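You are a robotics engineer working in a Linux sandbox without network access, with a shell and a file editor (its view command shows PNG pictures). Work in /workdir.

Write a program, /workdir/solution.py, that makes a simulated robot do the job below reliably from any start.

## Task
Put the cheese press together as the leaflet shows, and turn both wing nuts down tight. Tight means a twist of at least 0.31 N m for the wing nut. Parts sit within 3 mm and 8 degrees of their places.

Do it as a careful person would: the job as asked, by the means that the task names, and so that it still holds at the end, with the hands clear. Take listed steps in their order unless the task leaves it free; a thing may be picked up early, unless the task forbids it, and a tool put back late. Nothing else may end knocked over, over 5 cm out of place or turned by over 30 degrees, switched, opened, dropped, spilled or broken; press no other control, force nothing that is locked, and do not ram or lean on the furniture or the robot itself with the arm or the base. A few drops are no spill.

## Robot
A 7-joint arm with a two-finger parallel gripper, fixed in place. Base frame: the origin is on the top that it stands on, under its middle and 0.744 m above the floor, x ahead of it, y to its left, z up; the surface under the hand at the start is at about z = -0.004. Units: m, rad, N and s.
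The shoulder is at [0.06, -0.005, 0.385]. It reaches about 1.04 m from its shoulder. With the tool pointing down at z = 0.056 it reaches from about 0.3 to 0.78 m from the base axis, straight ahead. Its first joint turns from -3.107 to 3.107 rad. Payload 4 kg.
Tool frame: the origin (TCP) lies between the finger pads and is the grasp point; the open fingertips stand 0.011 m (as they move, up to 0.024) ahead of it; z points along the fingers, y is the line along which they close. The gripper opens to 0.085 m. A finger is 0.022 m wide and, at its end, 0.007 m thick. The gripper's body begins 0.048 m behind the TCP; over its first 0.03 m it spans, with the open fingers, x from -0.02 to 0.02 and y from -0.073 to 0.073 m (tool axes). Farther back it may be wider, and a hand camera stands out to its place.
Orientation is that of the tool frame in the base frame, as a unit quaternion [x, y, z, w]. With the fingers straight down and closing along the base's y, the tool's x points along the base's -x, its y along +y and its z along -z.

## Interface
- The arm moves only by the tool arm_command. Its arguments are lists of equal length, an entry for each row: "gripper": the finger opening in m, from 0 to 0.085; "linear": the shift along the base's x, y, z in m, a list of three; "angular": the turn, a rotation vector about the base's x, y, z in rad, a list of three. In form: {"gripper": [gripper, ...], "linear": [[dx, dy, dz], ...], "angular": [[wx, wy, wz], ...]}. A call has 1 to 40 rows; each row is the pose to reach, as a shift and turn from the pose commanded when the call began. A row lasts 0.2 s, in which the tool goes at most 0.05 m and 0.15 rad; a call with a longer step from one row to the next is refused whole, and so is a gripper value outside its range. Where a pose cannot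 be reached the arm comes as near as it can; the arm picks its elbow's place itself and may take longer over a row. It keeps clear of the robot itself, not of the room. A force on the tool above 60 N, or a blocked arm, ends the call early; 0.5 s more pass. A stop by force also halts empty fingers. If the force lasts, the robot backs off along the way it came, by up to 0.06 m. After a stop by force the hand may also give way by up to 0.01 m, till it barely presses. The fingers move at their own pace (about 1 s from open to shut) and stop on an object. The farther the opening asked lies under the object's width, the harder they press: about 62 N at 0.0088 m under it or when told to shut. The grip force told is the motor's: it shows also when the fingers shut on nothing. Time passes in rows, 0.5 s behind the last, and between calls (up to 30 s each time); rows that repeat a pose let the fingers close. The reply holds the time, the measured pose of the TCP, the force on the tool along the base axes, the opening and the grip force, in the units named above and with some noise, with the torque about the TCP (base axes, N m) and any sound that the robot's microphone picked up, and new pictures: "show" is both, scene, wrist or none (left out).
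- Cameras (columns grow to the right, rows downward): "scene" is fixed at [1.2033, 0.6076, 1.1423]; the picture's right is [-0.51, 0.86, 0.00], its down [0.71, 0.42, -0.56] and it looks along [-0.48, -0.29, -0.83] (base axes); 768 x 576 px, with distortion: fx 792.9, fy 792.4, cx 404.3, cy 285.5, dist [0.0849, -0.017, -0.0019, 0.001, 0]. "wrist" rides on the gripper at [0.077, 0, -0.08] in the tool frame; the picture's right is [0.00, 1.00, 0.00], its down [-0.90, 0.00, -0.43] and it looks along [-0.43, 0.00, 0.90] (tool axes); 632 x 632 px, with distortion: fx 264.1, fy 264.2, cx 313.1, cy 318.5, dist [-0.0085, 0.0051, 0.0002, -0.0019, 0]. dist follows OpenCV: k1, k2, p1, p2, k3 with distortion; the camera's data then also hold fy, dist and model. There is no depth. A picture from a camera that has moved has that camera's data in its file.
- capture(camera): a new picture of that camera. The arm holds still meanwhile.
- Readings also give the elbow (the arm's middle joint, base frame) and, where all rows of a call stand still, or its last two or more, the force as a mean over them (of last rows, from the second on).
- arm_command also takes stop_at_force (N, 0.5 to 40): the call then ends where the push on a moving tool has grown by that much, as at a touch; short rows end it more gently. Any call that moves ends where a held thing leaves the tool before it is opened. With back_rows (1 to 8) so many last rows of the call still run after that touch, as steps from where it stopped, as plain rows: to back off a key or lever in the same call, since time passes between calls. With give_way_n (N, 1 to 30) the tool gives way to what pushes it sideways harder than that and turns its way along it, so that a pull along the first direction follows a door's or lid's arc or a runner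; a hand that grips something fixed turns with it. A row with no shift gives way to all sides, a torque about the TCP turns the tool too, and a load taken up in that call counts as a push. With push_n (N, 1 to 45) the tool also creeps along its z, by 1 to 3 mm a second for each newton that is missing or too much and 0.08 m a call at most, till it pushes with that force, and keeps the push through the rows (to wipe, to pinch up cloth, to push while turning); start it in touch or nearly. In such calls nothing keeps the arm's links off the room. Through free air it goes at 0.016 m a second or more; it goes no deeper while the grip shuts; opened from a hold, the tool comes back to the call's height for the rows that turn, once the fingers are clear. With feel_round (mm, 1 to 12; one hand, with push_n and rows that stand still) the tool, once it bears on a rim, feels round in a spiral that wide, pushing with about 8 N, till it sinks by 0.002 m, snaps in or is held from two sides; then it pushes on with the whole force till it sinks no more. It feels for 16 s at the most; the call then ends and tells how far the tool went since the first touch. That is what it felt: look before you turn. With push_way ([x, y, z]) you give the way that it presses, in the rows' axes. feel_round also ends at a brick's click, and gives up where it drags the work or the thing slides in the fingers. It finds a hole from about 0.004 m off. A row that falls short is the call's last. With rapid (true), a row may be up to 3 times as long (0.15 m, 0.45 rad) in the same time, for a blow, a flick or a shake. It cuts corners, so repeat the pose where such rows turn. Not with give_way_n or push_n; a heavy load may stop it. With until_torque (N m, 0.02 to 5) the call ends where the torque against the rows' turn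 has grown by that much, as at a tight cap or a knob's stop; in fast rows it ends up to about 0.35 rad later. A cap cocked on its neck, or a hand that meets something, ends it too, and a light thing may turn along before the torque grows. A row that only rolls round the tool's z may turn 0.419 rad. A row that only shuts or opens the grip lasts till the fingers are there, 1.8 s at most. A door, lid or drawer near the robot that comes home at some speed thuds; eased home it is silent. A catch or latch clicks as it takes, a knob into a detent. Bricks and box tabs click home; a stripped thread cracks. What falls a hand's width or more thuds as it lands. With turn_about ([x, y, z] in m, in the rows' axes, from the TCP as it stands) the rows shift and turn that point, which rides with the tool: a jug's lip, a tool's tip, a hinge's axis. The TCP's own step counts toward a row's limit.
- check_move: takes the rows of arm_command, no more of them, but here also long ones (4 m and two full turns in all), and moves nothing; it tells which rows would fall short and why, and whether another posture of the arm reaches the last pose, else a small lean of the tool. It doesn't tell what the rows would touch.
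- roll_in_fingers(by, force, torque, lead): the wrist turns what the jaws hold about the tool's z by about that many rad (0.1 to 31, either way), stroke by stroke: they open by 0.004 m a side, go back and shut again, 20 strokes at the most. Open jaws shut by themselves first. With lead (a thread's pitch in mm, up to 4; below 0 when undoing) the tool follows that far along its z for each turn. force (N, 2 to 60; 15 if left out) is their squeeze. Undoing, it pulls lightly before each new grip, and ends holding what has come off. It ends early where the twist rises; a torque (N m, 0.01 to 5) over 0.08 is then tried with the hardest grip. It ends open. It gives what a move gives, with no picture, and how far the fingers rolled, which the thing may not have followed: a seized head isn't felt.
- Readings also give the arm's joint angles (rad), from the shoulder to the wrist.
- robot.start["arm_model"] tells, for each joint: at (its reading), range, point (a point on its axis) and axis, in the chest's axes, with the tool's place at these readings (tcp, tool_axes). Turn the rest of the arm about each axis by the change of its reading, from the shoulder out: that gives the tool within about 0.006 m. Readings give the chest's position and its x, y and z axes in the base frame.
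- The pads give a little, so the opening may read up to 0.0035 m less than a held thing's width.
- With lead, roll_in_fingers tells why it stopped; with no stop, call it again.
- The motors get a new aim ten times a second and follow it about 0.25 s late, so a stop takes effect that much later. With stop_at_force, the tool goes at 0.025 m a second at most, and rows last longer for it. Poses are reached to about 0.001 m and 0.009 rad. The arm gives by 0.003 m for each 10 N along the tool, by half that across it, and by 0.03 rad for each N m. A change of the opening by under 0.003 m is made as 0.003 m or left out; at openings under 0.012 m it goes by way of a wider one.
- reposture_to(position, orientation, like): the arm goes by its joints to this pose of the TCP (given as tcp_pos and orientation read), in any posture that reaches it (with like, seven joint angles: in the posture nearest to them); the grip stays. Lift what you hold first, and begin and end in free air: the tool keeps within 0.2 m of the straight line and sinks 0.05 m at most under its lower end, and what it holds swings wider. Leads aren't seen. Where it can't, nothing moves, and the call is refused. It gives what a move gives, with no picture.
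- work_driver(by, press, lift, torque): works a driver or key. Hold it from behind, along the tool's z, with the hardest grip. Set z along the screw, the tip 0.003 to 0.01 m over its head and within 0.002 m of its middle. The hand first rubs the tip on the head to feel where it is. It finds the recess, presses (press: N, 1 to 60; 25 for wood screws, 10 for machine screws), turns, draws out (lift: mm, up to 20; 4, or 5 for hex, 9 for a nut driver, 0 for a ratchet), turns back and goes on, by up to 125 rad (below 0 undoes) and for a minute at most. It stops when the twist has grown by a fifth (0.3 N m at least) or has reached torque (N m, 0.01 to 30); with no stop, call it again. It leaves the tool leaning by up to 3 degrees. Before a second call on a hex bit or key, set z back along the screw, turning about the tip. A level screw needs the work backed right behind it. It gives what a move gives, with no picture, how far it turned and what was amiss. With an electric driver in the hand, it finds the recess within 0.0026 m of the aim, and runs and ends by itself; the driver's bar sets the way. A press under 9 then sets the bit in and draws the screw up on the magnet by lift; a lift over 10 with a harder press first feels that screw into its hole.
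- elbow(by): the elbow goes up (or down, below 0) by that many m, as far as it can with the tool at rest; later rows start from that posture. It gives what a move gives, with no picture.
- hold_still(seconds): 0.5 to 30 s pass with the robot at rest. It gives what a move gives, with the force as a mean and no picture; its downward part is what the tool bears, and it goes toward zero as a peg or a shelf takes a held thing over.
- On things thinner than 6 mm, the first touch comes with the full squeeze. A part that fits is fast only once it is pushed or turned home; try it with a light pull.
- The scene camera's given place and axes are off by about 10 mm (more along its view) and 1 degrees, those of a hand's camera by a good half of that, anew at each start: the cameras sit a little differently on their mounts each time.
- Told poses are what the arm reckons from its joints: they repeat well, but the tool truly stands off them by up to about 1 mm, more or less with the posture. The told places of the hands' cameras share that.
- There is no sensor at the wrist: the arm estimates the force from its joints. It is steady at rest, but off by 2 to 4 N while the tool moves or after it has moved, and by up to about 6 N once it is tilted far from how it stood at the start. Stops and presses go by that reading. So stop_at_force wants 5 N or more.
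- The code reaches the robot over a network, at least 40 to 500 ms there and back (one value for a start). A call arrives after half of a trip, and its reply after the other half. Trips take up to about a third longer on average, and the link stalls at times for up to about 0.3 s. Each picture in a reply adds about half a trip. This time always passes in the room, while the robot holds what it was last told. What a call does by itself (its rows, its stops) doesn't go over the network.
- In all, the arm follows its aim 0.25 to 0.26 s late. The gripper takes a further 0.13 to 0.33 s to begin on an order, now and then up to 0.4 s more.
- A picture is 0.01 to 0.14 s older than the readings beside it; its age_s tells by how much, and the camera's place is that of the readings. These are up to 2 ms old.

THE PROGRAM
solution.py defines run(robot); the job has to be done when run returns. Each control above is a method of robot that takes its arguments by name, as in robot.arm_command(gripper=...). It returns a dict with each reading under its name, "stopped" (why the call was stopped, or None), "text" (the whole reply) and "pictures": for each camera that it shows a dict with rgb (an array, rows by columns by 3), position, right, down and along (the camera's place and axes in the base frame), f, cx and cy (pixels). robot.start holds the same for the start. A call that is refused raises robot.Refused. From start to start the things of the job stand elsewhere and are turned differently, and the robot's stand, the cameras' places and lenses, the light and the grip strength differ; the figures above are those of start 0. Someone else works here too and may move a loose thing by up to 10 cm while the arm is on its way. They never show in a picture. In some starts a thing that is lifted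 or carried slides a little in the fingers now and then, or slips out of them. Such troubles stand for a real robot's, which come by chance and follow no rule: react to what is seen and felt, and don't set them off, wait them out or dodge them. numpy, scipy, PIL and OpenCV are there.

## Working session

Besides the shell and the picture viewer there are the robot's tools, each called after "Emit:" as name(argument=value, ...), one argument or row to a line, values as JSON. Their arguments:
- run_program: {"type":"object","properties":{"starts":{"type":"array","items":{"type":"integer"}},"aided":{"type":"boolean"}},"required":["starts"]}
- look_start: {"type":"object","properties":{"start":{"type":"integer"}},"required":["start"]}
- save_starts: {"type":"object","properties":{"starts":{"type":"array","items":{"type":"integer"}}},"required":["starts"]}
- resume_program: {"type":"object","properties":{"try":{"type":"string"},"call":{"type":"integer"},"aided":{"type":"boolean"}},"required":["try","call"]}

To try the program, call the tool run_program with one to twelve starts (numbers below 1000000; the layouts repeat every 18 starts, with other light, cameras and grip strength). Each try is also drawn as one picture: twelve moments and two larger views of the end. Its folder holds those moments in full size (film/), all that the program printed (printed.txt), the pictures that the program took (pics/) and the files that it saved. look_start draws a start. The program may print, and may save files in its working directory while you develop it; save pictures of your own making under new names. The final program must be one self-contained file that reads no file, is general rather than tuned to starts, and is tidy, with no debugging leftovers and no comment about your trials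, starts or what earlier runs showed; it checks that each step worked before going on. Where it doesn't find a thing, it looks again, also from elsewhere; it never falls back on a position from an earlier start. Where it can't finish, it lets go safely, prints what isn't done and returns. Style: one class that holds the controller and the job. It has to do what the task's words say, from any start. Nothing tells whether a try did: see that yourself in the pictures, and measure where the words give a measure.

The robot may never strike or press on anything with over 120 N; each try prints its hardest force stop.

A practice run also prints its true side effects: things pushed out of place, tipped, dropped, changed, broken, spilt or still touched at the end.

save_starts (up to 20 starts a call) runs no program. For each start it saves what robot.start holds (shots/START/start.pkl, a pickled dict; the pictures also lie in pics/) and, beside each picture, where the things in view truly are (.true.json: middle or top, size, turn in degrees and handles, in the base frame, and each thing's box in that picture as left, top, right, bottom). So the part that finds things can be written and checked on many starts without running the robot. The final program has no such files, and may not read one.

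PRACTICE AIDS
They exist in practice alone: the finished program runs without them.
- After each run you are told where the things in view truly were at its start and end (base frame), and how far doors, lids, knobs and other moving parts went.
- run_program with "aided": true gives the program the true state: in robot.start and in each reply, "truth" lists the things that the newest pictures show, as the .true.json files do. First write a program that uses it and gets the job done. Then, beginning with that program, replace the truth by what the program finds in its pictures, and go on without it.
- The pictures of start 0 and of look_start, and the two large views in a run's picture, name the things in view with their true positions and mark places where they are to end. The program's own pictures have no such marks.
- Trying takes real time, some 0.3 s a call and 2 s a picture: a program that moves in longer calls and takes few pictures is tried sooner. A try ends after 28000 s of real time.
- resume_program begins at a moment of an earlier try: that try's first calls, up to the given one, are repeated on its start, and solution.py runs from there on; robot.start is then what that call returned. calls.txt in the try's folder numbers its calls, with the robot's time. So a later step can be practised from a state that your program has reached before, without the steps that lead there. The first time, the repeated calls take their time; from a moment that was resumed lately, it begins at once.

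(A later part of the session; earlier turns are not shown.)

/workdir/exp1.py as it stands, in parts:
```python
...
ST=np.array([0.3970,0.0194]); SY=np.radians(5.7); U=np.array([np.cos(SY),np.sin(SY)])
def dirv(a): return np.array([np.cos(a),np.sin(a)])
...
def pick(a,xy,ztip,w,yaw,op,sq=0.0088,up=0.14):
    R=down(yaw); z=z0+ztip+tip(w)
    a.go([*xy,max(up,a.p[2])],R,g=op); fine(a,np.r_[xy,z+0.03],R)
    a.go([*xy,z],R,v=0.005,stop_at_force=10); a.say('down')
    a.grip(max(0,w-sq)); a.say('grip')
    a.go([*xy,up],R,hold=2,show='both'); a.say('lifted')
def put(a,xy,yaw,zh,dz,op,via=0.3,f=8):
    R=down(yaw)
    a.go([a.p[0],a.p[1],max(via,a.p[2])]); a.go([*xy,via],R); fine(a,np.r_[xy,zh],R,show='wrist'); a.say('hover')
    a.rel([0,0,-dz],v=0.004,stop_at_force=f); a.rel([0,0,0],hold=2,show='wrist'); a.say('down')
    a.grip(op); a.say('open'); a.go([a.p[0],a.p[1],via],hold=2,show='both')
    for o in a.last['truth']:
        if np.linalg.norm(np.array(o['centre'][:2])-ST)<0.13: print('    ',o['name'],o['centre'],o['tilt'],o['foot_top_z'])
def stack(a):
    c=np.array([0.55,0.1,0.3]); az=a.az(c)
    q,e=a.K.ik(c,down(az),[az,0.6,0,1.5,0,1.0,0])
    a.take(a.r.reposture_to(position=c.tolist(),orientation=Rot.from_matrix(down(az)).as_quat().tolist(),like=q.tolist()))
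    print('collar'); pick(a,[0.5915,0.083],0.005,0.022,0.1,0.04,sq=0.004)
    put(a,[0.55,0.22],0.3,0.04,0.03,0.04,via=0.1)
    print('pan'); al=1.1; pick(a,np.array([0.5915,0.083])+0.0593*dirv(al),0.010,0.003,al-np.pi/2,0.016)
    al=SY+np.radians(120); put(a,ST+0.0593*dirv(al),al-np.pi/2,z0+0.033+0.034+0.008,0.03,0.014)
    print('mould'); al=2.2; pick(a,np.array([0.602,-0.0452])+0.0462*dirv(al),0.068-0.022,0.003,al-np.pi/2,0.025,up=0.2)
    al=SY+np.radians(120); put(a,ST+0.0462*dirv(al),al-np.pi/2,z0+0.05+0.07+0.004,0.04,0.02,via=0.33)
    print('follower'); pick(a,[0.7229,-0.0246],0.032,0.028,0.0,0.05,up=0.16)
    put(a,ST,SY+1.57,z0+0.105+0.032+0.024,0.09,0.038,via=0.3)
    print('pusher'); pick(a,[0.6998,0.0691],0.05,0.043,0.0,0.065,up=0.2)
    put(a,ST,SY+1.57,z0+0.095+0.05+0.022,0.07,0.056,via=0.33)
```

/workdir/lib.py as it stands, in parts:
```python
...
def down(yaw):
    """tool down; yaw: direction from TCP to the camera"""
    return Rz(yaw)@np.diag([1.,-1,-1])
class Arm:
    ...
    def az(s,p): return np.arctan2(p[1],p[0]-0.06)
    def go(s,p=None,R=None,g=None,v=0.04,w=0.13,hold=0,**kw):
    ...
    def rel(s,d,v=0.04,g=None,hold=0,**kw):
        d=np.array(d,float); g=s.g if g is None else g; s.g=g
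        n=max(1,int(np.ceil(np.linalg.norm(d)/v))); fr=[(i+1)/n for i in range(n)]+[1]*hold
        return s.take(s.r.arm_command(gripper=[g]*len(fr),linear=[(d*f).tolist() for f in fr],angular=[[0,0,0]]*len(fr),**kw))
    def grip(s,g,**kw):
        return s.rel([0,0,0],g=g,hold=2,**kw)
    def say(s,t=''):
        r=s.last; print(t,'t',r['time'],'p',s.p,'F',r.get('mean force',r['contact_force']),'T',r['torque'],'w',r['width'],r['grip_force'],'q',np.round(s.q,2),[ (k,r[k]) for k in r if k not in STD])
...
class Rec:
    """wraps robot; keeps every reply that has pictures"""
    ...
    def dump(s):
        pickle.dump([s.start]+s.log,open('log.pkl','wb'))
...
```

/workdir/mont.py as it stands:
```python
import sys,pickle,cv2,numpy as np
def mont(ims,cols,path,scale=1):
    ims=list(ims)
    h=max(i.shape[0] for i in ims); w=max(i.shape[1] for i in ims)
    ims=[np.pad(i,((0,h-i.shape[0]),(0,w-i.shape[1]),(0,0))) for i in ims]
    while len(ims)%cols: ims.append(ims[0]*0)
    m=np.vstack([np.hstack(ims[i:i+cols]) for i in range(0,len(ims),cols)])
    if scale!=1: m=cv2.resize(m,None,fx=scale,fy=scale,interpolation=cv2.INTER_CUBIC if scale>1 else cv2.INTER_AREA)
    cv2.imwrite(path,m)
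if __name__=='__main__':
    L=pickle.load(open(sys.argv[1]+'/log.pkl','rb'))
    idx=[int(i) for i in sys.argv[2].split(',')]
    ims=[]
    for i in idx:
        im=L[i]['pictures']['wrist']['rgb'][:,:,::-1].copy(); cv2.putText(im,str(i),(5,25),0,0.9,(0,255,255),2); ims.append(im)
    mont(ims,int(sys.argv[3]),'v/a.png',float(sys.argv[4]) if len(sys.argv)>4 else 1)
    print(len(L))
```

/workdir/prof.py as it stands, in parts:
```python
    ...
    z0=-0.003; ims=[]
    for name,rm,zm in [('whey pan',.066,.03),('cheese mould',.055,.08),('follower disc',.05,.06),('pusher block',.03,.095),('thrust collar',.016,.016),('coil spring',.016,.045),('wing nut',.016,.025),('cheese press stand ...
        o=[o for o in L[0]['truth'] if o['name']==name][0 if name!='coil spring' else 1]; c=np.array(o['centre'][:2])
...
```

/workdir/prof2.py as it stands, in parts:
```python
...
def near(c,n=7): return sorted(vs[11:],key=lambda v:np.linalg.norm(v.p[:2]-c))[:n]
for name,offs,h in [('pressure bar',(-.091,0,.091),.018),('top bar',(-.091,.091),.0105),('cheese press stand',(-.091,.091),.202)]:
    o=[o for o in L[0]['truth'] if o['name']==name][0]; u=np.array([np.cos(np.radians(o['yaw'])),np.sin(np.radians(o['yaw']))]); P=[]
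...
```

View /workdir/v/a.png

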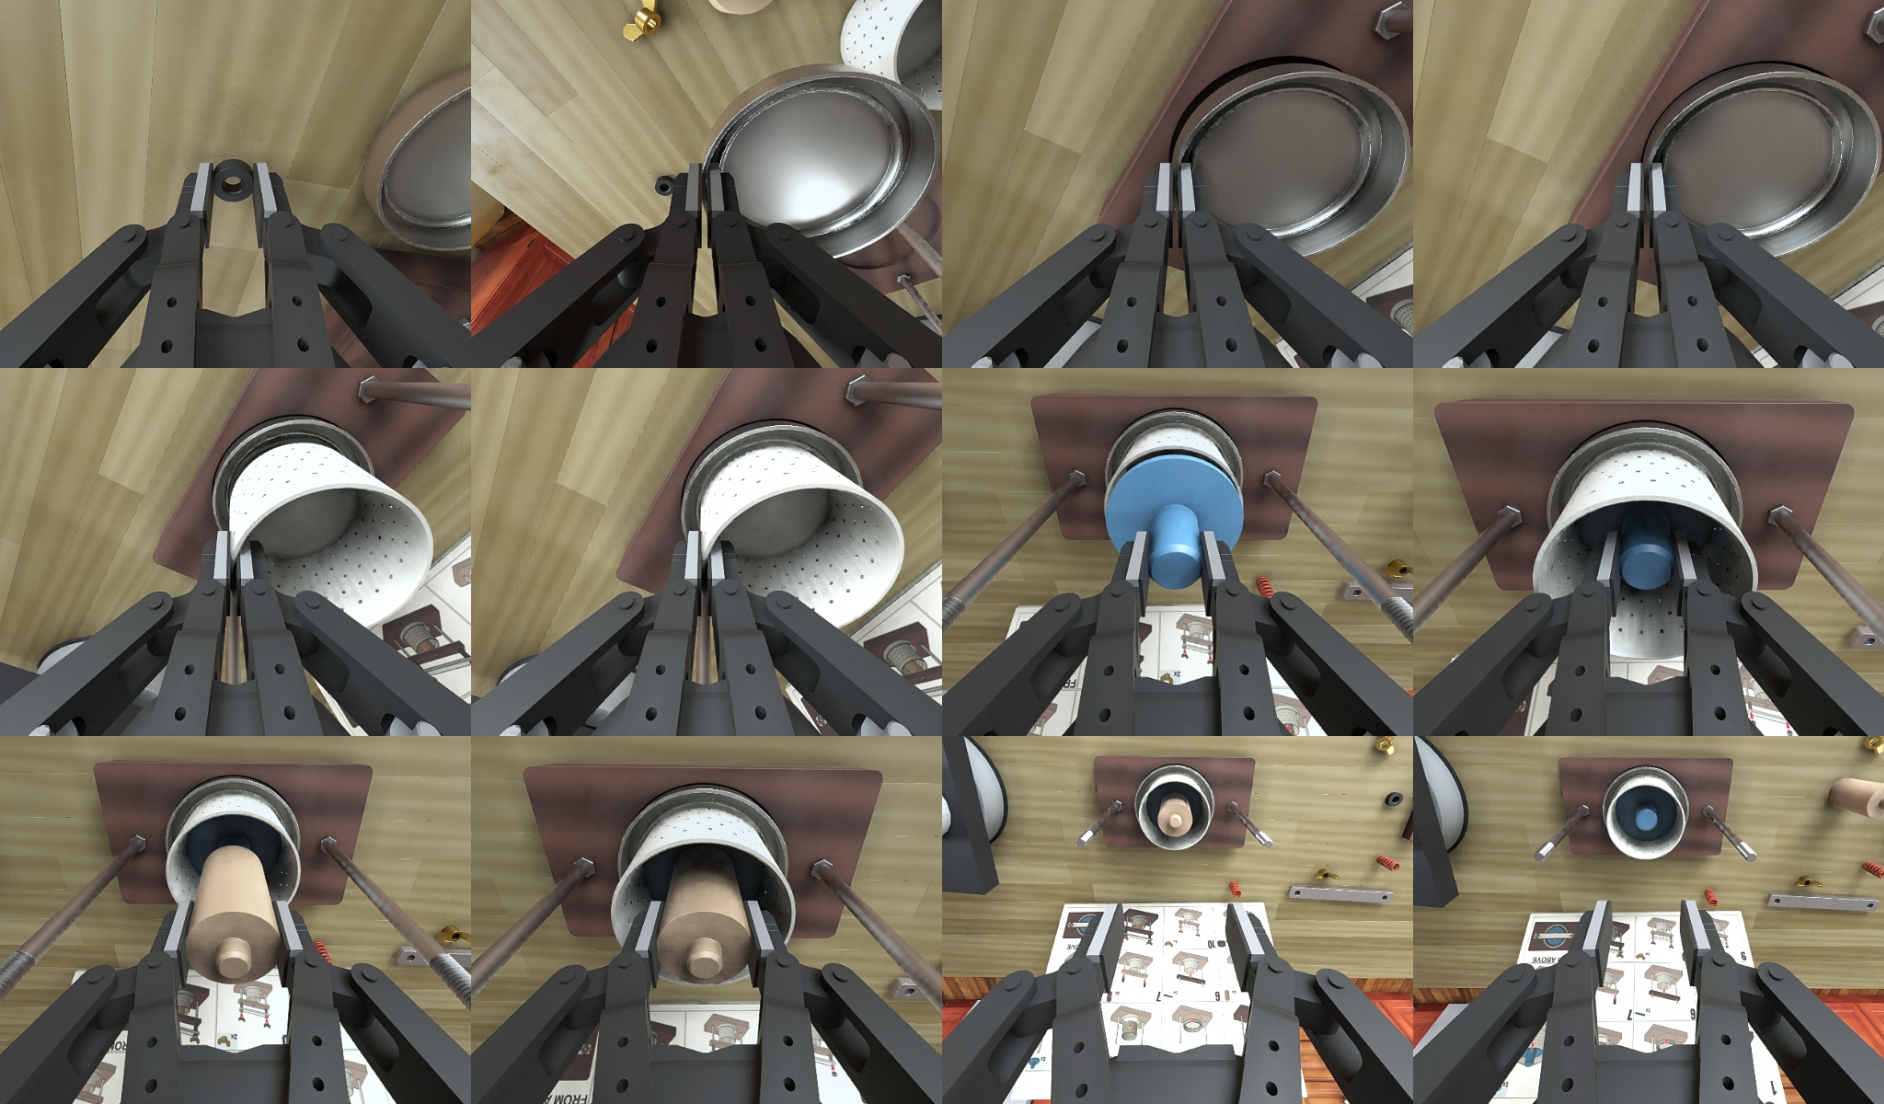

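```bash
mkdir -p /workdir/src; cd /workdir; cat > src/10_geom.py <<'EOF'
import itertools
from types import SimpleNamespace as Record

import cv2
import numpy as np
from scipy.optimize import least_squares
from scipy.spatial.transform import Rotation

MM = 0.001
X, Y, Z = np.eye(3)


# ---------------------------------------------------------------------------------------------
# Small geometry helpers
# ---------------------------------------------------------------------------------------------

def norm(v):
    return np.linalg.norm(v, axis=-1)


def unit(v):
    v = np.asarray(v, float)
    return v / np.maximum(norm(v), 1e-12)[..., None]


def wrap(angle):
    return (angle + np.pi) % (2 * np.pi) - np.pi


def rot(vector):
    return Rotation.from_rotvec(vector).as_matrix()


def rotvec(matrix):
    return Rotation.from_matrix(matrix).as_rotvec()


def heading(angle):
    return np.array([np.cos(angle), np.sin(angle), 0.0])


def bearing(v):
    return float(np.arctan2(v[1], v[0]))


def at_height(p, z):
    return np.array([p[0], p[1], z])


def flat(v):
    return at_height(v, 0.0)


def pointing_down(yaw):
    """Tool axes with the fingers straight down and the hand camera on the side of yaw."""
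    return rot(Z * yaw) @ np.diag([1.0, -1.0, -1.0])


def aligning(a, b):
    """The smallest rotation that takes direction a to direction b."""
    axis = np.cross(a, b)
    return rot(unit(axis) * np.arctan2(norm(axis), np.dot(a, b)))


def tilt_of(axes):
    return float(np.arccos(np.clip(axes[2, 2], -1, 1)))

EOF
cat > src/20_shapes.py <<'EOF'

# ---------------------------------------------------------------------------------------------
# The parts' shapes, in mm at unit scale, with the origin in the middle of the underside.
# A shape is a table of edge samples: point, tangent, the normals of the two faces that meet
# there, and a radius, which is not zero where the edge is the outline of a round side.
# ---------------------------------------------------------------------------------------------

ROD_SPAN = 89.8
ROD_TOP = 200.4
ROD_RADIUS = 4.5
PLATE = (237.0, 142.0, 33.0)
NUT_LYING_TILT = np.radians(119)
WING = [(9.3, 2.8), (20.7, 8.8), (22.0, 17.0), (20.6, 21.8), (14.0, 22.7), (12.3, 21.0), (8.2, 12.0)]


def edge_rows(points, tangents, face_a, face_b, radius=0.0):
    n = len(points)
    columns = [np.broadcast_to(c, (n, 3)) for c in (points, tangents, face_a, face_b)]
    return np.column_stack(columns + [np.broadcast_to(radius, n)])


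def ring(radius, z, seen='above', x=0.0):
    """A level circle that shows from above, only from outside, or only from inside."""
    angles = np.linspace(0, 2 * np.pi, int(np.clip(radius * 2.4, 20, 72)), endpoint=False)
    out = np.column_stack([np.cos(angles), np.sin(angles), 0 * angles])
    faces = {'above': (Z, out), 'outside': (out, out - 0.1 * Z), 'inside': (-out, -out)}[seen]
    return edge_rows(out * radius + [x, 0, z], np.cross(Z, out), *faces)


def flank(radius_low, z_low, radius_high, z_high, x=0.0, spacing=3.0):
    """The two outlines of a round side."""
    t = np.linspace(0.08, 0.92, max(3, int((z_high - z_low) / spacing)))
    points = np.outer(z_low + t * (z_high - z_low), Z) + x * X
    radius = radius_low + t * (radius_high - radius_low)
    return np.vstack([edge_rows(points, Z, Z, Z, sign * radius) for sign in (1, -1)])


def segment(a, b, face_a, face_b, spacing):
    a, b = np.array(a, float), np.array(b, float)
    n = max(1, round(norm(b - a) / spacing))
    return edge_rows(a + np.outer((np.arange(n) + 0.5) / n, b - a), unit(b - a), face_a, face_b)


def slab(length, width, height, corner, spacing):
    rows = []
    for out, along, reach, half in ((X, Y, length, width), (Y, X, width, length)):
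        for side in (out, -out):
            a, b = (side * reach / 2 + along * k * (half / 2 - corner) for k in (-1, 1))
            step = min(spacing, half / 9)
            rows += [segment(a + Z * height, b + Z * height, Z, side, step),
                     segment(a, b, side, side, 2 * step)]
    return np.vstack(rows)


def wings():
    rows = []
    for side, face in itertools.product((1, -1), (Y, -Y)):
        corners = [np.array([side * x, 0, z]) + 1.7 * face for x, z in WING]
        for a, b in zip(corners, corners[1:]):
            rim = unit(np.cross(Y, b - a)) * side
            rows.append(segment(a, b, face, rim, 2.2))
    return np.vstack(rows)


def rods():
    return np.vstack([part for x in (-ROD_SPAN, ROD_SPAN) for part in (
        ring(ROD_RADIUS - 0.45, ROD_TOP, x=x),
        flank(ROD_RADIUS, ROD_TOP - 20, ROD_RADIUS, ROD_TOP - 1, x, 2.0),
        flank(ROD_RADIUS, 45, ROD_RADIUS, ROD_TOP - 20, x, 9.0))])


def holes(height):
    return [ring(5.4, height, x=x) for x in (-ROD_SPAN, ROD_SPAN)]


def kind(edges, radius, height, length=0.0, seat=0.0):
    """radius: half the width; length: for long parts; seat: its underside's height in the press."""
    return Record(edges=np.vstack(edges), radius=radius, height=height, length=length, seat=seat)


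KINDS = {
    'stand': kind([slab(*PLATE, 8, 8), ring(61.5, PLATE[2]), rods()], PLATE[1] / 2, PLATE[2], PLATE[0]),
    'pan': kind([ring(60.5, 19.0), ring(58.2, 19.0), ring(50.3, 8.8), ring(60.5, 0.5, 'outside')],
                60.5, 19.3, seat=29.5),
    'mould': kind([ring(47.3, 68.4), ring(45.0, 68.4), ring(47.3, 1.0, 'outside'),
                   flank(47.3, 2, 47.3, 66, spacing=5)], 47.3, 68.4, seat=33.3),
    'follower': kind([ring(43.6, 7.8), ring(12.0, 50.3), ring(14.2, 47.3, 'outside'),
                      flank(14.2, 10, 14.2, 47)], 43.6, 50.3, seat=37.3),
    'pusher': kind([ring(21.8, 75.3), ring(6.3, 84.5), ring(21.8, 1.0, 'outside'),
                    flank(21.8, 2, 21.8, 74, spacing=4)], 21.8, 84.5, seat=45.5),
    'pressure bar': kind([slab(218, 32.3, 17.3, 4, 6), ring(8.3, 17.4), *holes(17.4)],
                         16.15, 17.3, 218, seat=120.8),
    'spring': kind([ring(8.5, 36.0), ring(8.5, 1.5, 'outside'), flank(8.5, 2, 8.5, 36, spacing=2)],
                   8.8, 38.2, seat=138.1),
    'top bar': kind([slab(210, 24.6, 9.4, 4, 6), *holes(9.4)], 12.3, 9.4, 210, seat=176.3),
    'collar': kind([ring(11.3, 8.3), ring(5.3, 8.3), ring(11.2, 0.3, 'outside')], 11.3, 8.5, seat=185.7),
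    'nut': kind([ring(8.0, 12.0), ring(4.8, 12.0), flank(9.4, 0, 8.0, 12), wings(),
                 ring(8.0, 12.0) * 0 + ring(9.4, 0.2, 'outside')[:20] if False else ring(9.4, 0.2, 'outside')],
                9.5, 22.7, 44, seat=194.2),
}

EOF
cat > src/30_vision.py <<'EOF'

# ---------------------------------------------------------------------------------------------
# Pictures from the hand camera
# ---------------------------------------------------------------------------------------------

def fingertip(opening):
    """How far the fingertips stand ahead of the TCP; they swing on a parallelogram."""
    return np.sqrt(0.0568 ** 2 - (opening / 2 - 0.00544) ** 2) - 0.0325


def told_pose(picture):
    axes = np.array([picture['right'], picture['down'], picture['along']], float).T
    return np.array(picture['position'], float), Rotation.from_matrix(axes).as_matrix()


def make_view(picture, tool, opening, mount):
    """An undistorted picture with its camera; tool is the TCP's (position, axes)."""
    matrix = np.array([[picture['f'], 0, picture['cx']],
                       [0, picture.get('fy', picture['f']), picture['cy']], [0, 0, 1.0]])
    rgb = picture['rgb']
    maps = cv2.initUndistortRectifyMap(matrix, np.array(picture.get('dist', [0.0] * 5), float), None,
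                                       matrix, rgb.shape[1::-1], cv2.CV_32FC1)
    rgb = cv2.remap(rgb, *maps, cv2.INTER_CUBIC, borderMode=cv2.BORDER_REPLICATE)
    view = Record(rgb=rgb, K=matrix, told=told_pose(picture), tool=tool, opening=opening)
    remount(view, mount)
    return view


def mounted(told, mount):
    """The camera's pose: the told one, corrected by a shift and a turn in its own axes."""
    return told[0] + told[1] @ mount[:3], told[1] @ rot(mount[3:])


def remount(view, mount):
    view.p, view.R = mounted(view.told, mount)
    view.free = beside_gripper(view)
    view.cache = {}


def beside_gripper(view):
    """Mask of the pixels that the gripper doesn't cover."""
    p, axes = view.tool
    half, tip = view.opening / 2, fingertip(view.opening)
    pad = [(0.0115, half - 0.0007, tip + 0.0007), (0.0115, half + 0.009, tip + 0.0007),
           (0.0115, half - 0.0007, tip - 0.04), (0.0115, half + 0.016, tip - 0.04)]
    links = [(0.02, half + 0.002, tip - 0.037), (0.02, half + 0.03, tip - 0.037),
             (0.02, 0.076, tip - 0.075), (0.02, 0.004, -0.06), (0.02, 0.076, -0.09)]
    body = [(0.032, 0.04, -0.047), (0.032, -0.04, -0.047), (0.04, 0.04, -0.1), (0.04, -0.04, -0.1)]
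    mask = np.zeros(view.rgb.shape[:2], np.uint8)
    mask[3:-3, 3:-3] = 1
    for corners, side in itertools.product((pad, links, body), (1, -1)):
        points = np.vstack([np.array(corners) * [front, side, 1] for front in (1, -1)])
        hull = cv2.convexHull(project(view, p + points @ axes.T).round().astype(np.int32))
        cv2.fillConvexPoly(mask, hull, 0)
    return cv2.erode(mask, np.ones((3, 3), np.uint8))


def project(view, points):
    c = (points - view.p) @ view.R
    return c[..., :2] / np.maximum(c[..., 2:], 0.005) * view.K.diagonal()[:2] + view.K[:2, 2]


def sample(image, uv):
    """Bilinear samples at a 2-d array of pixel positions."""
    uv = uv.astype(np.float32)
    return cv2.remap(image, uv[..., 0], uv[..., 1], cv2.INTER_LINEAR)


def tones(view, channel):
    """The picture in which edges are sought: its colours, or just how red it is."""
    if channel not in view.cache:
        image = np.sqrt(view.rgb.astype(np.float32) * 255)
        if channel == 'red':
            r, g, _ = cv2.split(cv2.GaussianBlur(view.rgb.astype(np.float32), (0, 0), 0.7))
            image = np.clip((r - g) / (r + g + 20), 0.14, 0.36)[..., None] * 500
            image = cv2.morphologyEx(image, cv2.MORPH_CLOSE, cv2.getStructuringElement(cv2.MORPH_ELLIPSE, (5, 5)))
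        view.cache[channel] = cv2.GaussianBlur(image, (0, 0), 0.7)
    return view.cache[channel]


def gradient_tensor(image):
    gx, gy = (np.atleast_3d(cv2.Scharr(image, -1, *order, scale=1 / 32)) for order in ((1, 0), (0, 1)))
    return cv2.merge([np.einsum('ijk,ijk->ij', a, b) for a, b in ((gx, gx), (gx, gy), (gy, gy))])


def level_warp(view, image, corner, step, size, z, flags=cv2.INTER_LINEAR):
    """The picture laid on the level plane z: columns run along x, rows along y."""
    plane = np.column_stack([X * step, Y * step, at_height(corner, z) - view.p])
    return cv2.warpPerspective(image, view.K @ view.R.T @ plane, (size, size),
                               flags=flags | cv2.WARP_INVERSE_MAP)


# ---------------------------------------------------------------------------------------------
# Where the hand camera truly sits, from the same marks seen in several pictures
# ---------------------------------------------------------------------------------------------

def landmarks(view):
    """Rays (camera axes) and descriptors of the marks in a picture, found as seen from above."""
    size, step = 800, view.p[2] / view.K[0, 0]
    corner = view.p + flat(view.R[:, 2]) * 0.2 * view.p[2] - step * size / 2
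    grey = level_warp(view, cv2.cvtColor(view.rgb, cv2.COLOR_RGB2GRAY), corner, step, size, 0, cv2.INTER_CUBIC)
    mask = level_warp(view, cv2.erode(view.free, np.ones((15, 15), np.uint8)), corner, step, size, 0)
    sift = cv2.SIFT_create(1500, contrastThreshold=0.015, enable_precise_upscale=True)
    keys, descriptors = sift.detectAndCompute(grey, mask)
    spots = np.array([(*key.pt, 0) for key in keys]).reshape(-1, 3) * step + flat(corner)
    return unit((spots - view.p) @ view.R), descriptors


def matched_rays(views):
    marks = [landmarks(view) for view in views]
    pairs = []
    for (a, (rays_a, marks_a)), (b, (rays_b, marks_b)) in itertools.combinations(zip(views, marks), 2):
        if norm(a.p - b.p) > 0.03 and min(len(rays_a), len(rays_b)) > 10:
            best = [m for m, second in cv2.BFMatcher().knnMatch(marks_a, marks_b, k=2)
                    if m.distance < 0.75 * second.distance]
            if best:
                pairs.append((a, b, rays_a[[m.queryIdx for m in best]], rays_b[[m.trainIdx for m in best]]))
    return pairs


def ray_misses(mount, pairs):
    """By how many pixels the two rays to each mark pass each other."""
    misses = []
    for a, b, rays_a, rays_b in pairs:
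        (pa, axes_a), (pb, axes_b) = mounted(a.told, mount), mounted(b.told, mount)
        da, db = rays_a @ axes_a.T, rays_b @ axes_b.T
        na, nb = np.cross(pb - pa, da), np.cross(pb - pa, db)
        misses.append(a.K[0, 0] * np.sum(na * db, 1) / np.hypot(norm(na), norm(nb)))
    return np.concatenate(misses)


def solve_mount(pairs):
    mount = np.zeros(6)
    for tolerance in (5, 1.5, 0.4):
        mount = least_squares(ray_misses, mount, args=(pairs,), loss='cauchy', f_scale=tolerance,
                              x_scale=0.01).x
    return mount


def triangulated(pairs):
    points = []
    for a, b, rays_a, rays_b in pairs:
        da, db = rays_a @ a.R.T, rays_b @ b.R.T
        across = np.cross(da, db)
        sine = np.maximum(norm(across), 1e-6)
        depth = np.sum(np.cross(b.p - a.p, db) * across, 1) / sine ** 2
        good = (sine > 0.15) & (np.abs(across @ (b.p - a.p)) / sine < 0.002) & (depth > 0.05)
        points.append((a.p + da * depth[:, None])[good])
    return np.vstack(points)


# ---------------------------------------------------------------------------------------------
# Finding a shape in pictures and fitting its pose
# ---------------------------------------------------------------------------------------------

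def make_part(name, p, axes, scale):
    return Record(name=name, p=np.array(p, float), R=np.array(axes, float), scale=scale, score=0.0)


def channel_of(name):
    return 'red' if name == 'spring' else 'colour'


def visible_edges(part, eye, edges=None):
    """Points and tangents (base frame) of the part's edges that face a camera at eye."""
    edges = KINDS[part.name].edges if edges is None else edges
    size = part.scale * MM
    sight = (eye - part.p) @ part.R / size - edges[:, :3]
    radius = edges[:, 12:]
    span = np.maximum(norm(sight[:, :2])[:, None], 1e-6)
    toward, sine = sight * [1, 1, 0] / span, np.clip(radius / span, -1, 1)
    points = edges[:, :3] + radius * (toward * sine + np.cross(Z, toward) * np.sqrt(1 - sine ** 2))
    facing = np.maximum(np.sum(edges[:, 6:9] * sight, 1), np.sum(edges[:, 9:12] * sight, 1)) > 0
    shown = np.where(radius[:, 0] == 0, facing, np.abs(sine[:, 0]) < 0.7)
    return part.p + points[shown] @ part.R.T * size, edges[shown, 3:6] @ part.R.T


def edge_offsets(view, part, reach, edges=None):
    """For each visible edge sample: its point, its normal in the picture, and the offset and
    strength (0 to 1) of the likeliest picture edge within reach pixels along that normal."""
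    channel = channel_of(part.name)
    if (channel, 'tensor') not in view.cache:
        view.cache[channel, 'tensor'] = gradient_tensor(tones(view, channel))
    points, tangents = visible_edges(part, view.p, edges)
    uv = project(view, points)
    shown = sample(view.free, uv[None])[0] > 0 if len(uv) else np.zeros(0, bool)
    if not shown.any():
        return None
    points, uv = points[shown], uv[shown]
    tx, ty = unit(project(view, points + 1e-4 * tangents[shown]) - uv).T[:, :, None]
    normal = np.column_stack([-ty, tx])
    steps = np.arange(-reach - 0.5, reach + 0.75, 0.5)
    xx, xy, yy = np.moveaxis(sample(view.cache[channel, 'tensor'], uv[:, None] + normal[:, None] * steps[:, None]), 2, 0)
    slope = np.sqrt(np.maximum((xx - yy) * (ty * ty - tx * tx) - 4 * xy * tx * ty, 0))
    before, here, after = slope[:, :-2], slope[:, 1:-1], slope[:, 2:]
    strength = here / (here + 5) * (here >= before) * (here > after)
    rows = np.arange(len(uv))
    best = np.argmax(strength * np.exp(-(steps[1:-1] / reach) ** 2), 1)
    curve = np.minimum((before + after - 2 * here)[rows, best], -1e-6)
    offset = steps[1:-1][best] + np.clip(0.25 * (before - after)[rows, best] / curve, -0.25, 0.25)
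    return points, normal, offset, strength[rows, best]


def fit(part, views, freedom, reaches=(4, 3, 2, 2, 1.5, 1.5), edges=None):
    """A copy of the part, moved onto the edges in the pictures.  Each row of freedom is a
    motion that it may make: shift (3), turn about its origin (3) and change of scale (1)."""
    part = Record(**vars(part))
    freedom = np.array(freedom, float).reshape(-1, 7)
    for reach in reaches:
        slopes, misses = [], []
        for view in views:
            found = edge_offsets(view, part, reach, edges)
            if found is None:
                continue
            points, normal, offset, strength = found
            uv, arm = project(view, points), points - part.p
            pull = np.column_stack([np.sum((project(view, points + 1e-5 * axis) - uv) * normal, 1) * 1e5
                                    for axis in (X, Y, Z)])
            weight = strength / np.sqrt(1 + (2.5 * offset / reach) ** 2)
            slopes.append(np.column_stack([pull, np.cross(arm, pull), np.sum(pull * arm, 1)]) * weight[:, None])
            misses.append(offset * weight)
        if not slopes:
            break
        slope = np.vstack(slopes) @ freedom.T
        damping = np.diag(freedom ** 2 @ ([1 / 0.003 ** 2] * 3 + [1 / 0.1 ** 2] * 3 + [1 / 0.02 ** 2]))
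        move = np.linalg.solve(slope.T @ slope + damping, slope.T @ np.concatenate(misses)) @ freedom
        part.p, part.R, part.scale = part.p + move[:3], rot(move[3:6]) @ part.R, part.scale * (1 + move[6])
    part.score = support(part, views, edges)
    return part


def support(part, views, edges=None):
    """How well the pictures bear out the part's edges, from 0 to 1."""
    found = [f for f in (edge_offsets(view, part, 1.5, edges) for view in views) if f is not None]
    if sum(len(f[2]) for f in found) < 12:
        return 0.0
    return float(np.mean(np.concatenate([f[3] * np.exp(-(f[2] / 1.2) ** 2) for f in found])))


SHIFT_X, SHIFT_Y, SHIFT_Z, TURN_X, TURN_Y, TURN_Z, GROW = np.eye(7)
ON_TABLE = [SHIFT_X, SHIFT_Y, TURN_Z]


def make_map(views, centre, half, step):
    return Record(views=views, corner=flat(centre) - [half, half, 0], step=step,
                  size=int(2 * half / step) + 1, levels={})


def edge_level(chart, z, channel):
    """Level edges at height z on which the pictures agree: the double-angle direction, by strength."""
    if (z, channel) not in chart.levels:
        total, seen = 0, 0
        for view in chart.views:
            blur = 0.45 * chart.step * view.K[0, 0] / max(view.p[2] - z, 0.05)
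            image = cv2.GaussianBlur(tones(view, channel), (0, 0), blur)
            where = (chart.corner, chart.step, chart.size, z)
            xx, xy, yy = cv2.split(gradient_tensor(level_warp(view, image, *where)))
            shown = cv2.erode(level_warp(view, view.free, *where, cv2.INTER_NEAREST), np.ones((3, 3), np.uint8))
            cells = np.arange(chart.size, dtype=np.float32) * chart.step
            away = (cells + chart.corner[0] - view.p[0]) ** 2 + ((cells + chart.corner[1] - view.p[1]) ** 2)[:, None]
            weight = (shown / (1 + away / (view.p[2] - z) ** 2) ** 2).astype(np.float32)
            total = total + np.array([yy - xx, -2 * xy]) * (weight / (xx + yy + 30))
            seen = seen + weight
        chart.levels[z, channel] = total / (seen + 0.15)
    return chart.levels[z, channel]


def candidates(chart, model, turns, count):
    """The places and turns (about z) at which the model, kept at its height, fits the chart best."""
    points, tangents = visible_edges(model, model.p + Z * 5 + X * 0.001)
    keep = (np.abs(tangents[:, 2]) < 0.7) & (points[:, 2] - model.p[2] < 0.1)
    every = max(1, keep.sum() // 70)
    points, tangents = points[keep][::every], tangents[keep][::every]
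    heights = [round(z / 0.004) * 0.004 for z in points[:, 2]]
    rim = int(norm(points[:, :2] - model.p[:2]).max() / chart.step) + 2
    levels = {z: np.pad(edge_level(chart, z, channel_of(model.name)), ((0, 0), (rim, rim), (rim, rim)))
              for z in set(heights)}
    n = chart.size
    best, best_turn = np.full((n, n), -np.inf, np.float32), np.zeros((n, n))
    for turn in turns:
        cells = np.round((points - model.p) @ rot(Z * turn).T / chart.step).astype(int) + rim
        angles = 2 * (np.arctan2(tangents[:, 1], tangents[:, 0]) + turn)
        score = np.zeros((n, n), np.float32)
        for (i, j, _), z, angle in zip(cells, heights, angles):
            for layer, share in zip(levels[z], (np.cos(angle), np.sin(angle))):
                cv2.scaleAdd(layer[j:j + n, i:i + n], share, score, score)
        best_turn[score > best] = turn
        np.maximum(best, score, out=best)
    apart = 2 * int(0.008 / chart.step) + 1
    rows, columns = np.nonzero((best == cv2.dilate(best, np.ones((apart, apart), np.uint8))) & (best > 0))
    order = np.argsort(-best[rows, columns])[:count]
    return [make_part(model.name, at_height(chart.corner + np.array([i, j, 0]) * chart.step, model.p[2]),
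                      rot(Z * best_turn[j, i]) @ model.R, model.scale)
            for j, i in zip(rows[order], columns[order])]

EOF
python3 - <<'EOF'
import re
p='/workdir/src/20_shapes.py'; s=open(p).read()
s=s.replace("""    'nut': kind([ring(8.0, 12.0), ring(4.8, 12.0), flank(9.4, 0, 8.0, 12), wings(),
                 ring(8.0, 12.0) * 0 + ring(9.4, 0.2, 'outside')[:20] if False else ring(9.4, 0.2, 'outside')],
""","""    'nut': kind([ring(8.0, 12.0), ring(4.8, 12.0, 'top'), flank(9.4, 0, 8.0, 12), wings(),
                 ring(9.4, 0.2, 'below'), ring(4.8, 0.2, 'bottom')],
""")
s=s.replace('''    """A level circle that shows from above, only from outside, or only from inside."""''','''    """A level circle; seen names the faces that meet in it."""''')
s=s.replace("""    faces = {'above': (Z, out), 'outside': (out, out - 0.1 * Z), 'inside': (-out, -out)}[seen]""","""    faces = {'above': (Z, out), 'below': (-Z, out), 'top': (Z, Z), 'bottom': (-Z, -Z),
             'outside': (out, out)}[seen]""")
open(p,'w').write(s)
EOF
cat > dev.py <<'EOF'
import glob,pickle,time,sys
for _f in ('10_geom','20_shapes','30_vision'): exec(compile(open(f'/workdir/src/{_f}.py').read(),_f,'exec'))
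from mont import mont
np.set_printoptions(precision=4,suppress=True,linewidth=170)
NAMES={'cheese press stand':'stand','whey pan':'pan','cheese mould':'mould','follower disc':'follower','pusher block':'pusher','pressure bar':'pressure bar','top bar':'top bar','coil spring':'spring','thrust collar':'collar','wing nut':'nut'}
def view_of(r,mount):
    return make_view(r['pictures']['wrist'],(np.array(r['tcp_pos']),Rotation.from_quat(r['orientation']).as_matrix()),r['width'],mount)
def calib(vs):
    pairs=matched_rays(vs); m=solve_mount(pairs)
    for v in vs: remount(v,m)
    return m,pairs
def overlay(v,part,half=None,k=None,edges=None):
    P,T=visible_edges(part,v.p,edges); uv=project(v,P); ok=sample(v.free,uv[None])[0]>0
    c=(uv.min(0)+uv.max(0))/2; half=half or int(min(316,np.ptp(uv,axis=0).max()*0.6+6)); k=k or 200/half
    M=np.array([[k,0,k*(half-c[0])],[0,k,k*(half-c[1])]])
    im=cv2.warpAffine(v.rgb[:,:,::-1],M,(int(2*half*k),)*2,flags=cv2.INTER_CUBIC)
    for u,o in zip(uv@M[:,:2].T+M[:,2],ok): cv2.circle(im,tuple(np.round(u*8).astype(int)),9,(0,255,0) if o else (255,0,255),-1,cv2.LINE_AA,3)
    cv2.putText(im,'%s %.2f'%(part.name,part.score),(4,16),0,0.55,(0,255,255),2)
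    return im
EOF
cat > t1.py <<'EOF'
from dev import *
L=pickle.load(open('runs/005_start10/log.pkl','rb'))
t=time.time(); vs=[view_of(r,np.zeros(6)) for r in L]; print(time.time()-t)
m,pairs=calib(vs[1:11]); print(m*1000,time.time()-t)
for v in vs: remount(v,m)
pts=triangulated(pairs); h,e=np.histogram(pts[:,2],np.arange(-.03,.03,.002)); print(h)
z0=-0.0016
ch=make_map(vs[1:11],[0.6,0.05,0],0.36,0.002); ims=[]
for name in KINDS:
    t=time.time()
    turns=[0] if not KINDS[name].length else np.arange(0,np.pi,0.02 if name!='nut' else 0.15)
    C=candidates(ch,make_part(name,[0,0,z0],np.eye(3),1.0),turns,4)
    t1=time.time()-t
    C=[fit(c,vs[1:11],ON_TABLE) for c in C]
    print(name,'%.1f %.1f'%(t1,time.time()-t),[(np.round(c.p[:2]*1000,1).tolist(),round(np.degrees(bearing(c.R[:,0])),1),round(c.score,2)) for c in C])
    c=max(C,key=lambda c:c.score)
    near=sorted(vs[11:],key=lambda v:norm((v.p-c.p)[:2]))[:5]
    c=fit(c,near,ON_TABLE+[SHIFT_Z,GROW]); print('     close',c.p*1000,c.scale,c.score)
    ims.append(overlay(near[3],c))
im=vs[20].rgb[:,:,::-1]*(0.5+0.5*vs[20].free[...,None]); ims.append(cv2.resize((im*1.0).astype(np.uint8),(400,400)))
mont(ims,4,'v/a.png')
EOF
python3 t1.py
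```

```text
0.19130611419677734
[-0.252  -3.7342 -7.3635  0.5039  5.456   3.3801] 2.2051401138305664
[  0   1   2   0   3   0   0   2   5   7   8  29  89 102  62  49  53  66  68  63  33  38  31  32  14  24  28  27  26]
stand 0.7 1.0 [([397.4, 19.1], np.float64(5.6), 0.61), ([587.8, 80.2], np.float64(152.9), 0.16), ([584.0, 63.5], np.float64(16.5), 0.19), ([618.2, -58.1], np.float64(36.4), 0.17)]
     close [396.8557  19.3783  -1.816 ] 0.9990418836899182 0.5920406396707335
pan 0.1 0.3 [([591.7, 83.1], np.float64(-0.0), 0.67), ([603.7, -54.7], np.float64(0.0), 0.24), ([391.4, 22.1], np.float64(0.0), 0.23), ([727.9, -16.4], np.float64(-0.0), 0.15)]
     close [592.5061  83.1761  -1.8041] 0.9998788285856126 0.6201074310508827
mould 0.1 0.2 [([602.0, -44.9], np.float64(0.0), 0.64), ([594.1, 73.9], np.float64(0.0), 0.34), ([693.3, -19.8], np.float64(0.0), 0.16), ([704.3, -16.2], np.float64(-0.0), 0.14)]
     close [602.0575 -44.9173  -1.5818] 1.0000510477845175 0.6204268879954284
follower 0.1 0.2 [([722.8, -24.6], np.float64(0.0), 0.7), ([602.1, -44.8], np.float64(0.0), 0.32), ([592.1, 79.1], np.float64(-0.0), 0.28), ([599.9, 101.6], np.float64(0.0), 0.18)]
     close [722.7281 -24.9258  -1.3224] 1.0015619764888202 0.6447320925478692
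pusher 0.1 0.2 [([699.6, 69.4], np.float64(-0.0), 0.64), ([584.9, -28.4], np.float64(-0.0), 0.2), ([360.6, -224.5], np.float64(-0.0), 0.24), ([511.9, -208.2], np.float64(-0.0), 0.19)]
     close [700.2486  68.9254  -1.691 ] 1.0004963548899275 0.5122359451999524
pressure bar 0.5 0.6 [([818.6, 108.1], np.float64(97.3), 0.75), ([746.1, -121.5], np.float64(2.4), 0.28), ([829.6, 22.3], np.float64(97.4), 0.34), ([816.8, 122.4], np.float64(97.3), 0.44)]
     close [818.7972 107.4633  -1.2207] 0.9968308324293697 0.6998993876962039
spring 0.1 0.2 [([529.3, -130.6], np.float64(-0.0), 0.63), ([797.5, -46.0], np.float64(-0.0), 0.4), ([509.5, 375.4], np.float64(0.0), 0.05), ([284.9, 349.5], np.float64(0.0), 0.07)]
     close [ 529.4657 -129.732    -0.8858] 0.9646420783452675 0.6948644476573755
top bar 0.8 0.9 [([748.6, -128.1], np.float64(2.2), 0.65), ([768.9, -127.3], np.float64(2.1), 0.42), ([728.2, -128.8], np.float64(2.2), 0.41), ([821.3, 110.8], np.float64(97.1), 0.23)]
     close [ 748.7297 -128.6254   -1.0733] 0.999015826462627 0.7433845730372818
collar 0.0 0.1 [([765.3, 63.1], np.float64(-0.0), 0.64), ([591.7, 83.4], np.float64(0.0), 0.62), ([821.2, 109.8], np.float64(-0.0), 0.28), ([658.8, -132.3], np.float64(0.0), 0.41)]
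     close [765.4568  62.7501  -1.778 ] 0.9946359330310183 0.6265648477100382
nut 0.2 0.2 [([832.8, 19.4], np.float64(63.1), 0.26), ([698.5, -86.9], np.float64(5.0), 0.54), ([808.8, 199.9], np.float64(140.4), 0.25), ([820.7, 109.6], np.float64(62.6), 0.29)]
     close [698.5654 -87.3238  -2.2992] 1.0195462124606685 0.5258648096918228
```

View /workdir/v/a.png

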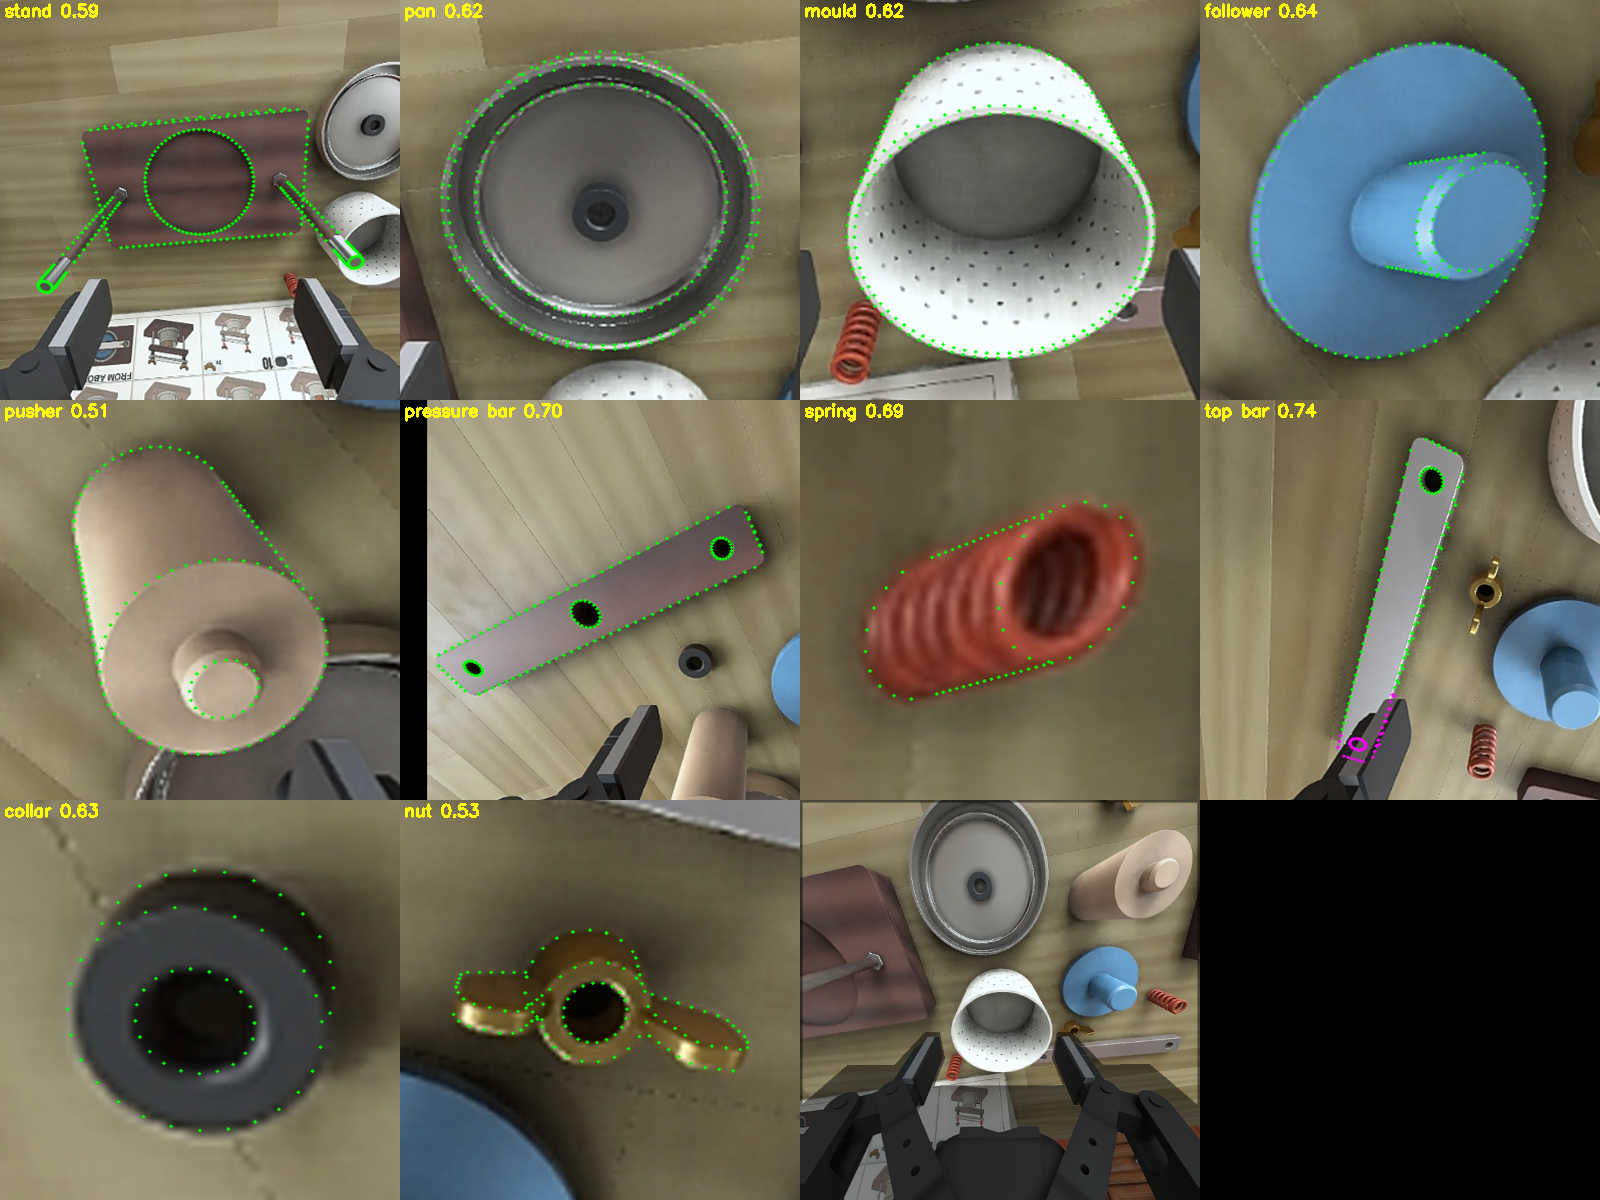

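```bash
cd /workdir; python3 - <<'EOF'
p='/workdir/src/20_shapes.py'; s=open(p).read()
s=s.replace("""             'outside': (out, out)}[seen]""","""             'outside': (out, out), 'behind': (-out, -out)}[seen]""")
s=s.replace("kind([ring(8.5, 36.0), ring(8.5, 1.5, 'outside'), flank(8.5, 2, 8.5, 36, spacing=2)],","kind([ring(8.7, 36.3, 'behind'), ring(8.7, 1.5, 'outside'), flank(8.7, 2, 8.7, 36)],")
open(p,'w').write(s)
EOF
cat > exp2.py <<'EOF'
from exp1 import *
import dev
from dev import make_part,fit,ON_TABLE,SHIFT_Z,view_of,make_map,candidates,bearing,TURN_X,TURN_Y,TURN_Z,SHIFT_X,SHIFT_Y,rot,Z
M=np.array([-0.3,-3.8,-7.3,0.35,5.7,3.1])/1000; ZV=-0.0016
def see(a,name,xy,R0=None,z=ZV,yaw=None,h=0.13):
    yaw=a.az(np.r_[xy,0]) if yaw is None else yaw
    c=np.array([*xy,h])-0.06*np.r_[dirv(yaw),0]
    a.go([a.p[0],a.p[1],max(a.p[2],0.28 if np.linalg.norm(a.p[:2]-ST)<0.2 else 0)])
    a.go([c[0],c[1],max(a.p[2],h)],down(yaw),g=0.085)
    a.go(c,down(yaw),hold=2,show='wrist'); v=view_of(a.last,M)
    ch=make_map([v],np.r_[xy,0],0.16 if 'bar' in name else 0.04,0.0015)
    C=candidates(ch,make_part(name,[0,0,z],np.eye(3) if R0 is None else R0,1.0),np.arange(0,np.pi*(1 if R0 is None else 2),0.02 if 'bar' in name else 0.1) if dev.KINDS[name].length else [0],3)
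    c=max([fit(c,[v],ON_TABLE) for c in C],key=lambda c:c.score); print('see',name,c.p,np.degrees(bearing(c.R[:,0])),c.score); return c
def upper(a):
    b=see(a,'pressure bar',[0.78,0.108]); y=bearing(b.R[:,0]); n=np.r_[dirv(y-np.pi/2),0]; n*=np.sign(n[0])
    lean=np.radians(22); R=rot(np.cross(n,Z)*lean)@down(y)
    w=0.05; low=-R[:,2]*tip(w)+Z*(w/2+0.007)*np.sin(lean)
    p=np.r_[b.p[:2],z0+0.001]+low
    a.go(p-R[:,2]*0.05,R,g=w); a.go(p,R,v=0.006,stop_at_force=10); a.say('lean down')
    a.grip(0.026); a.say('grip'); a.rel([0,0,0.01],hold=2,show='both'); a.rel(-n*0.11,v=0.03); a.rel([0,0,-0.02],v=0.004,stop_at_force=8); a.say('put'); a.grip(0.055); a.rel([0,0,0.08])
    b=see(a,'pressure bar',b.p[:2]-n[:2]*0.11); y=bearing(b.R[:,0])
    pick(a,b.p[:2],0.002,0.032,y,0.05)
    put(a,ST,SY,z0+0.2004+0.002+0.024+0.012,0.11,0.044,via=0.28,f=10)
    for s,xy in ((1,[0.797,-0.046]),(-1,[0.529,-0.13])):
        c=see(a,'spring',xy); print('spring'); pick(a,c.p[:2],0.018,0.0176,0.05,0.035,sq=0.004)
        put(a,ST+s*U*0.0898,SY+1.57,z0+0.2004+0.018+0.024+0.015,0.09,0.03,via=0.29)
    b=see(a,'top bar',[0.748,-0.129]); y=bearing(b.R[:,0]); y=wrap(2*y)/2
    pick(a,b.p[:2],0.001,0.0246,y,0.045)
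    put(a,ST,SY,z0+0.2004+0.001+0.024+0.012,0.06,0.04,via=0.28,f=10)
    for s,xy in ((1,[0.765,0.063]),(-1,[0.55,0.22])):
        c=see(a,'collar',xy); print('collar'); pick(a,c.p[:2],0.001,0.0226,0.05,0.04,sq=0.004)
        put(a,ST+s*U*0.0898,SY+1.57,z0+0.2004+0.001+0.024+0.02,0.05,0.035,via=0.28)
EOF
cat > solution.py <<'EOF'
import sys,os; sys.path.insert(0,'/workdir')
from exp2 import *
def run(robot):
    robot=Rec(robot)
    robot.start.setdefault('arm_model',pickle.load(open('/workdir/shots/10/start.pkl','rb'))['arm_model'])
    a=Arm(robot)
    try: upper(a)
    finally: robot.dump()
EOF
```

```text
(no output)
```

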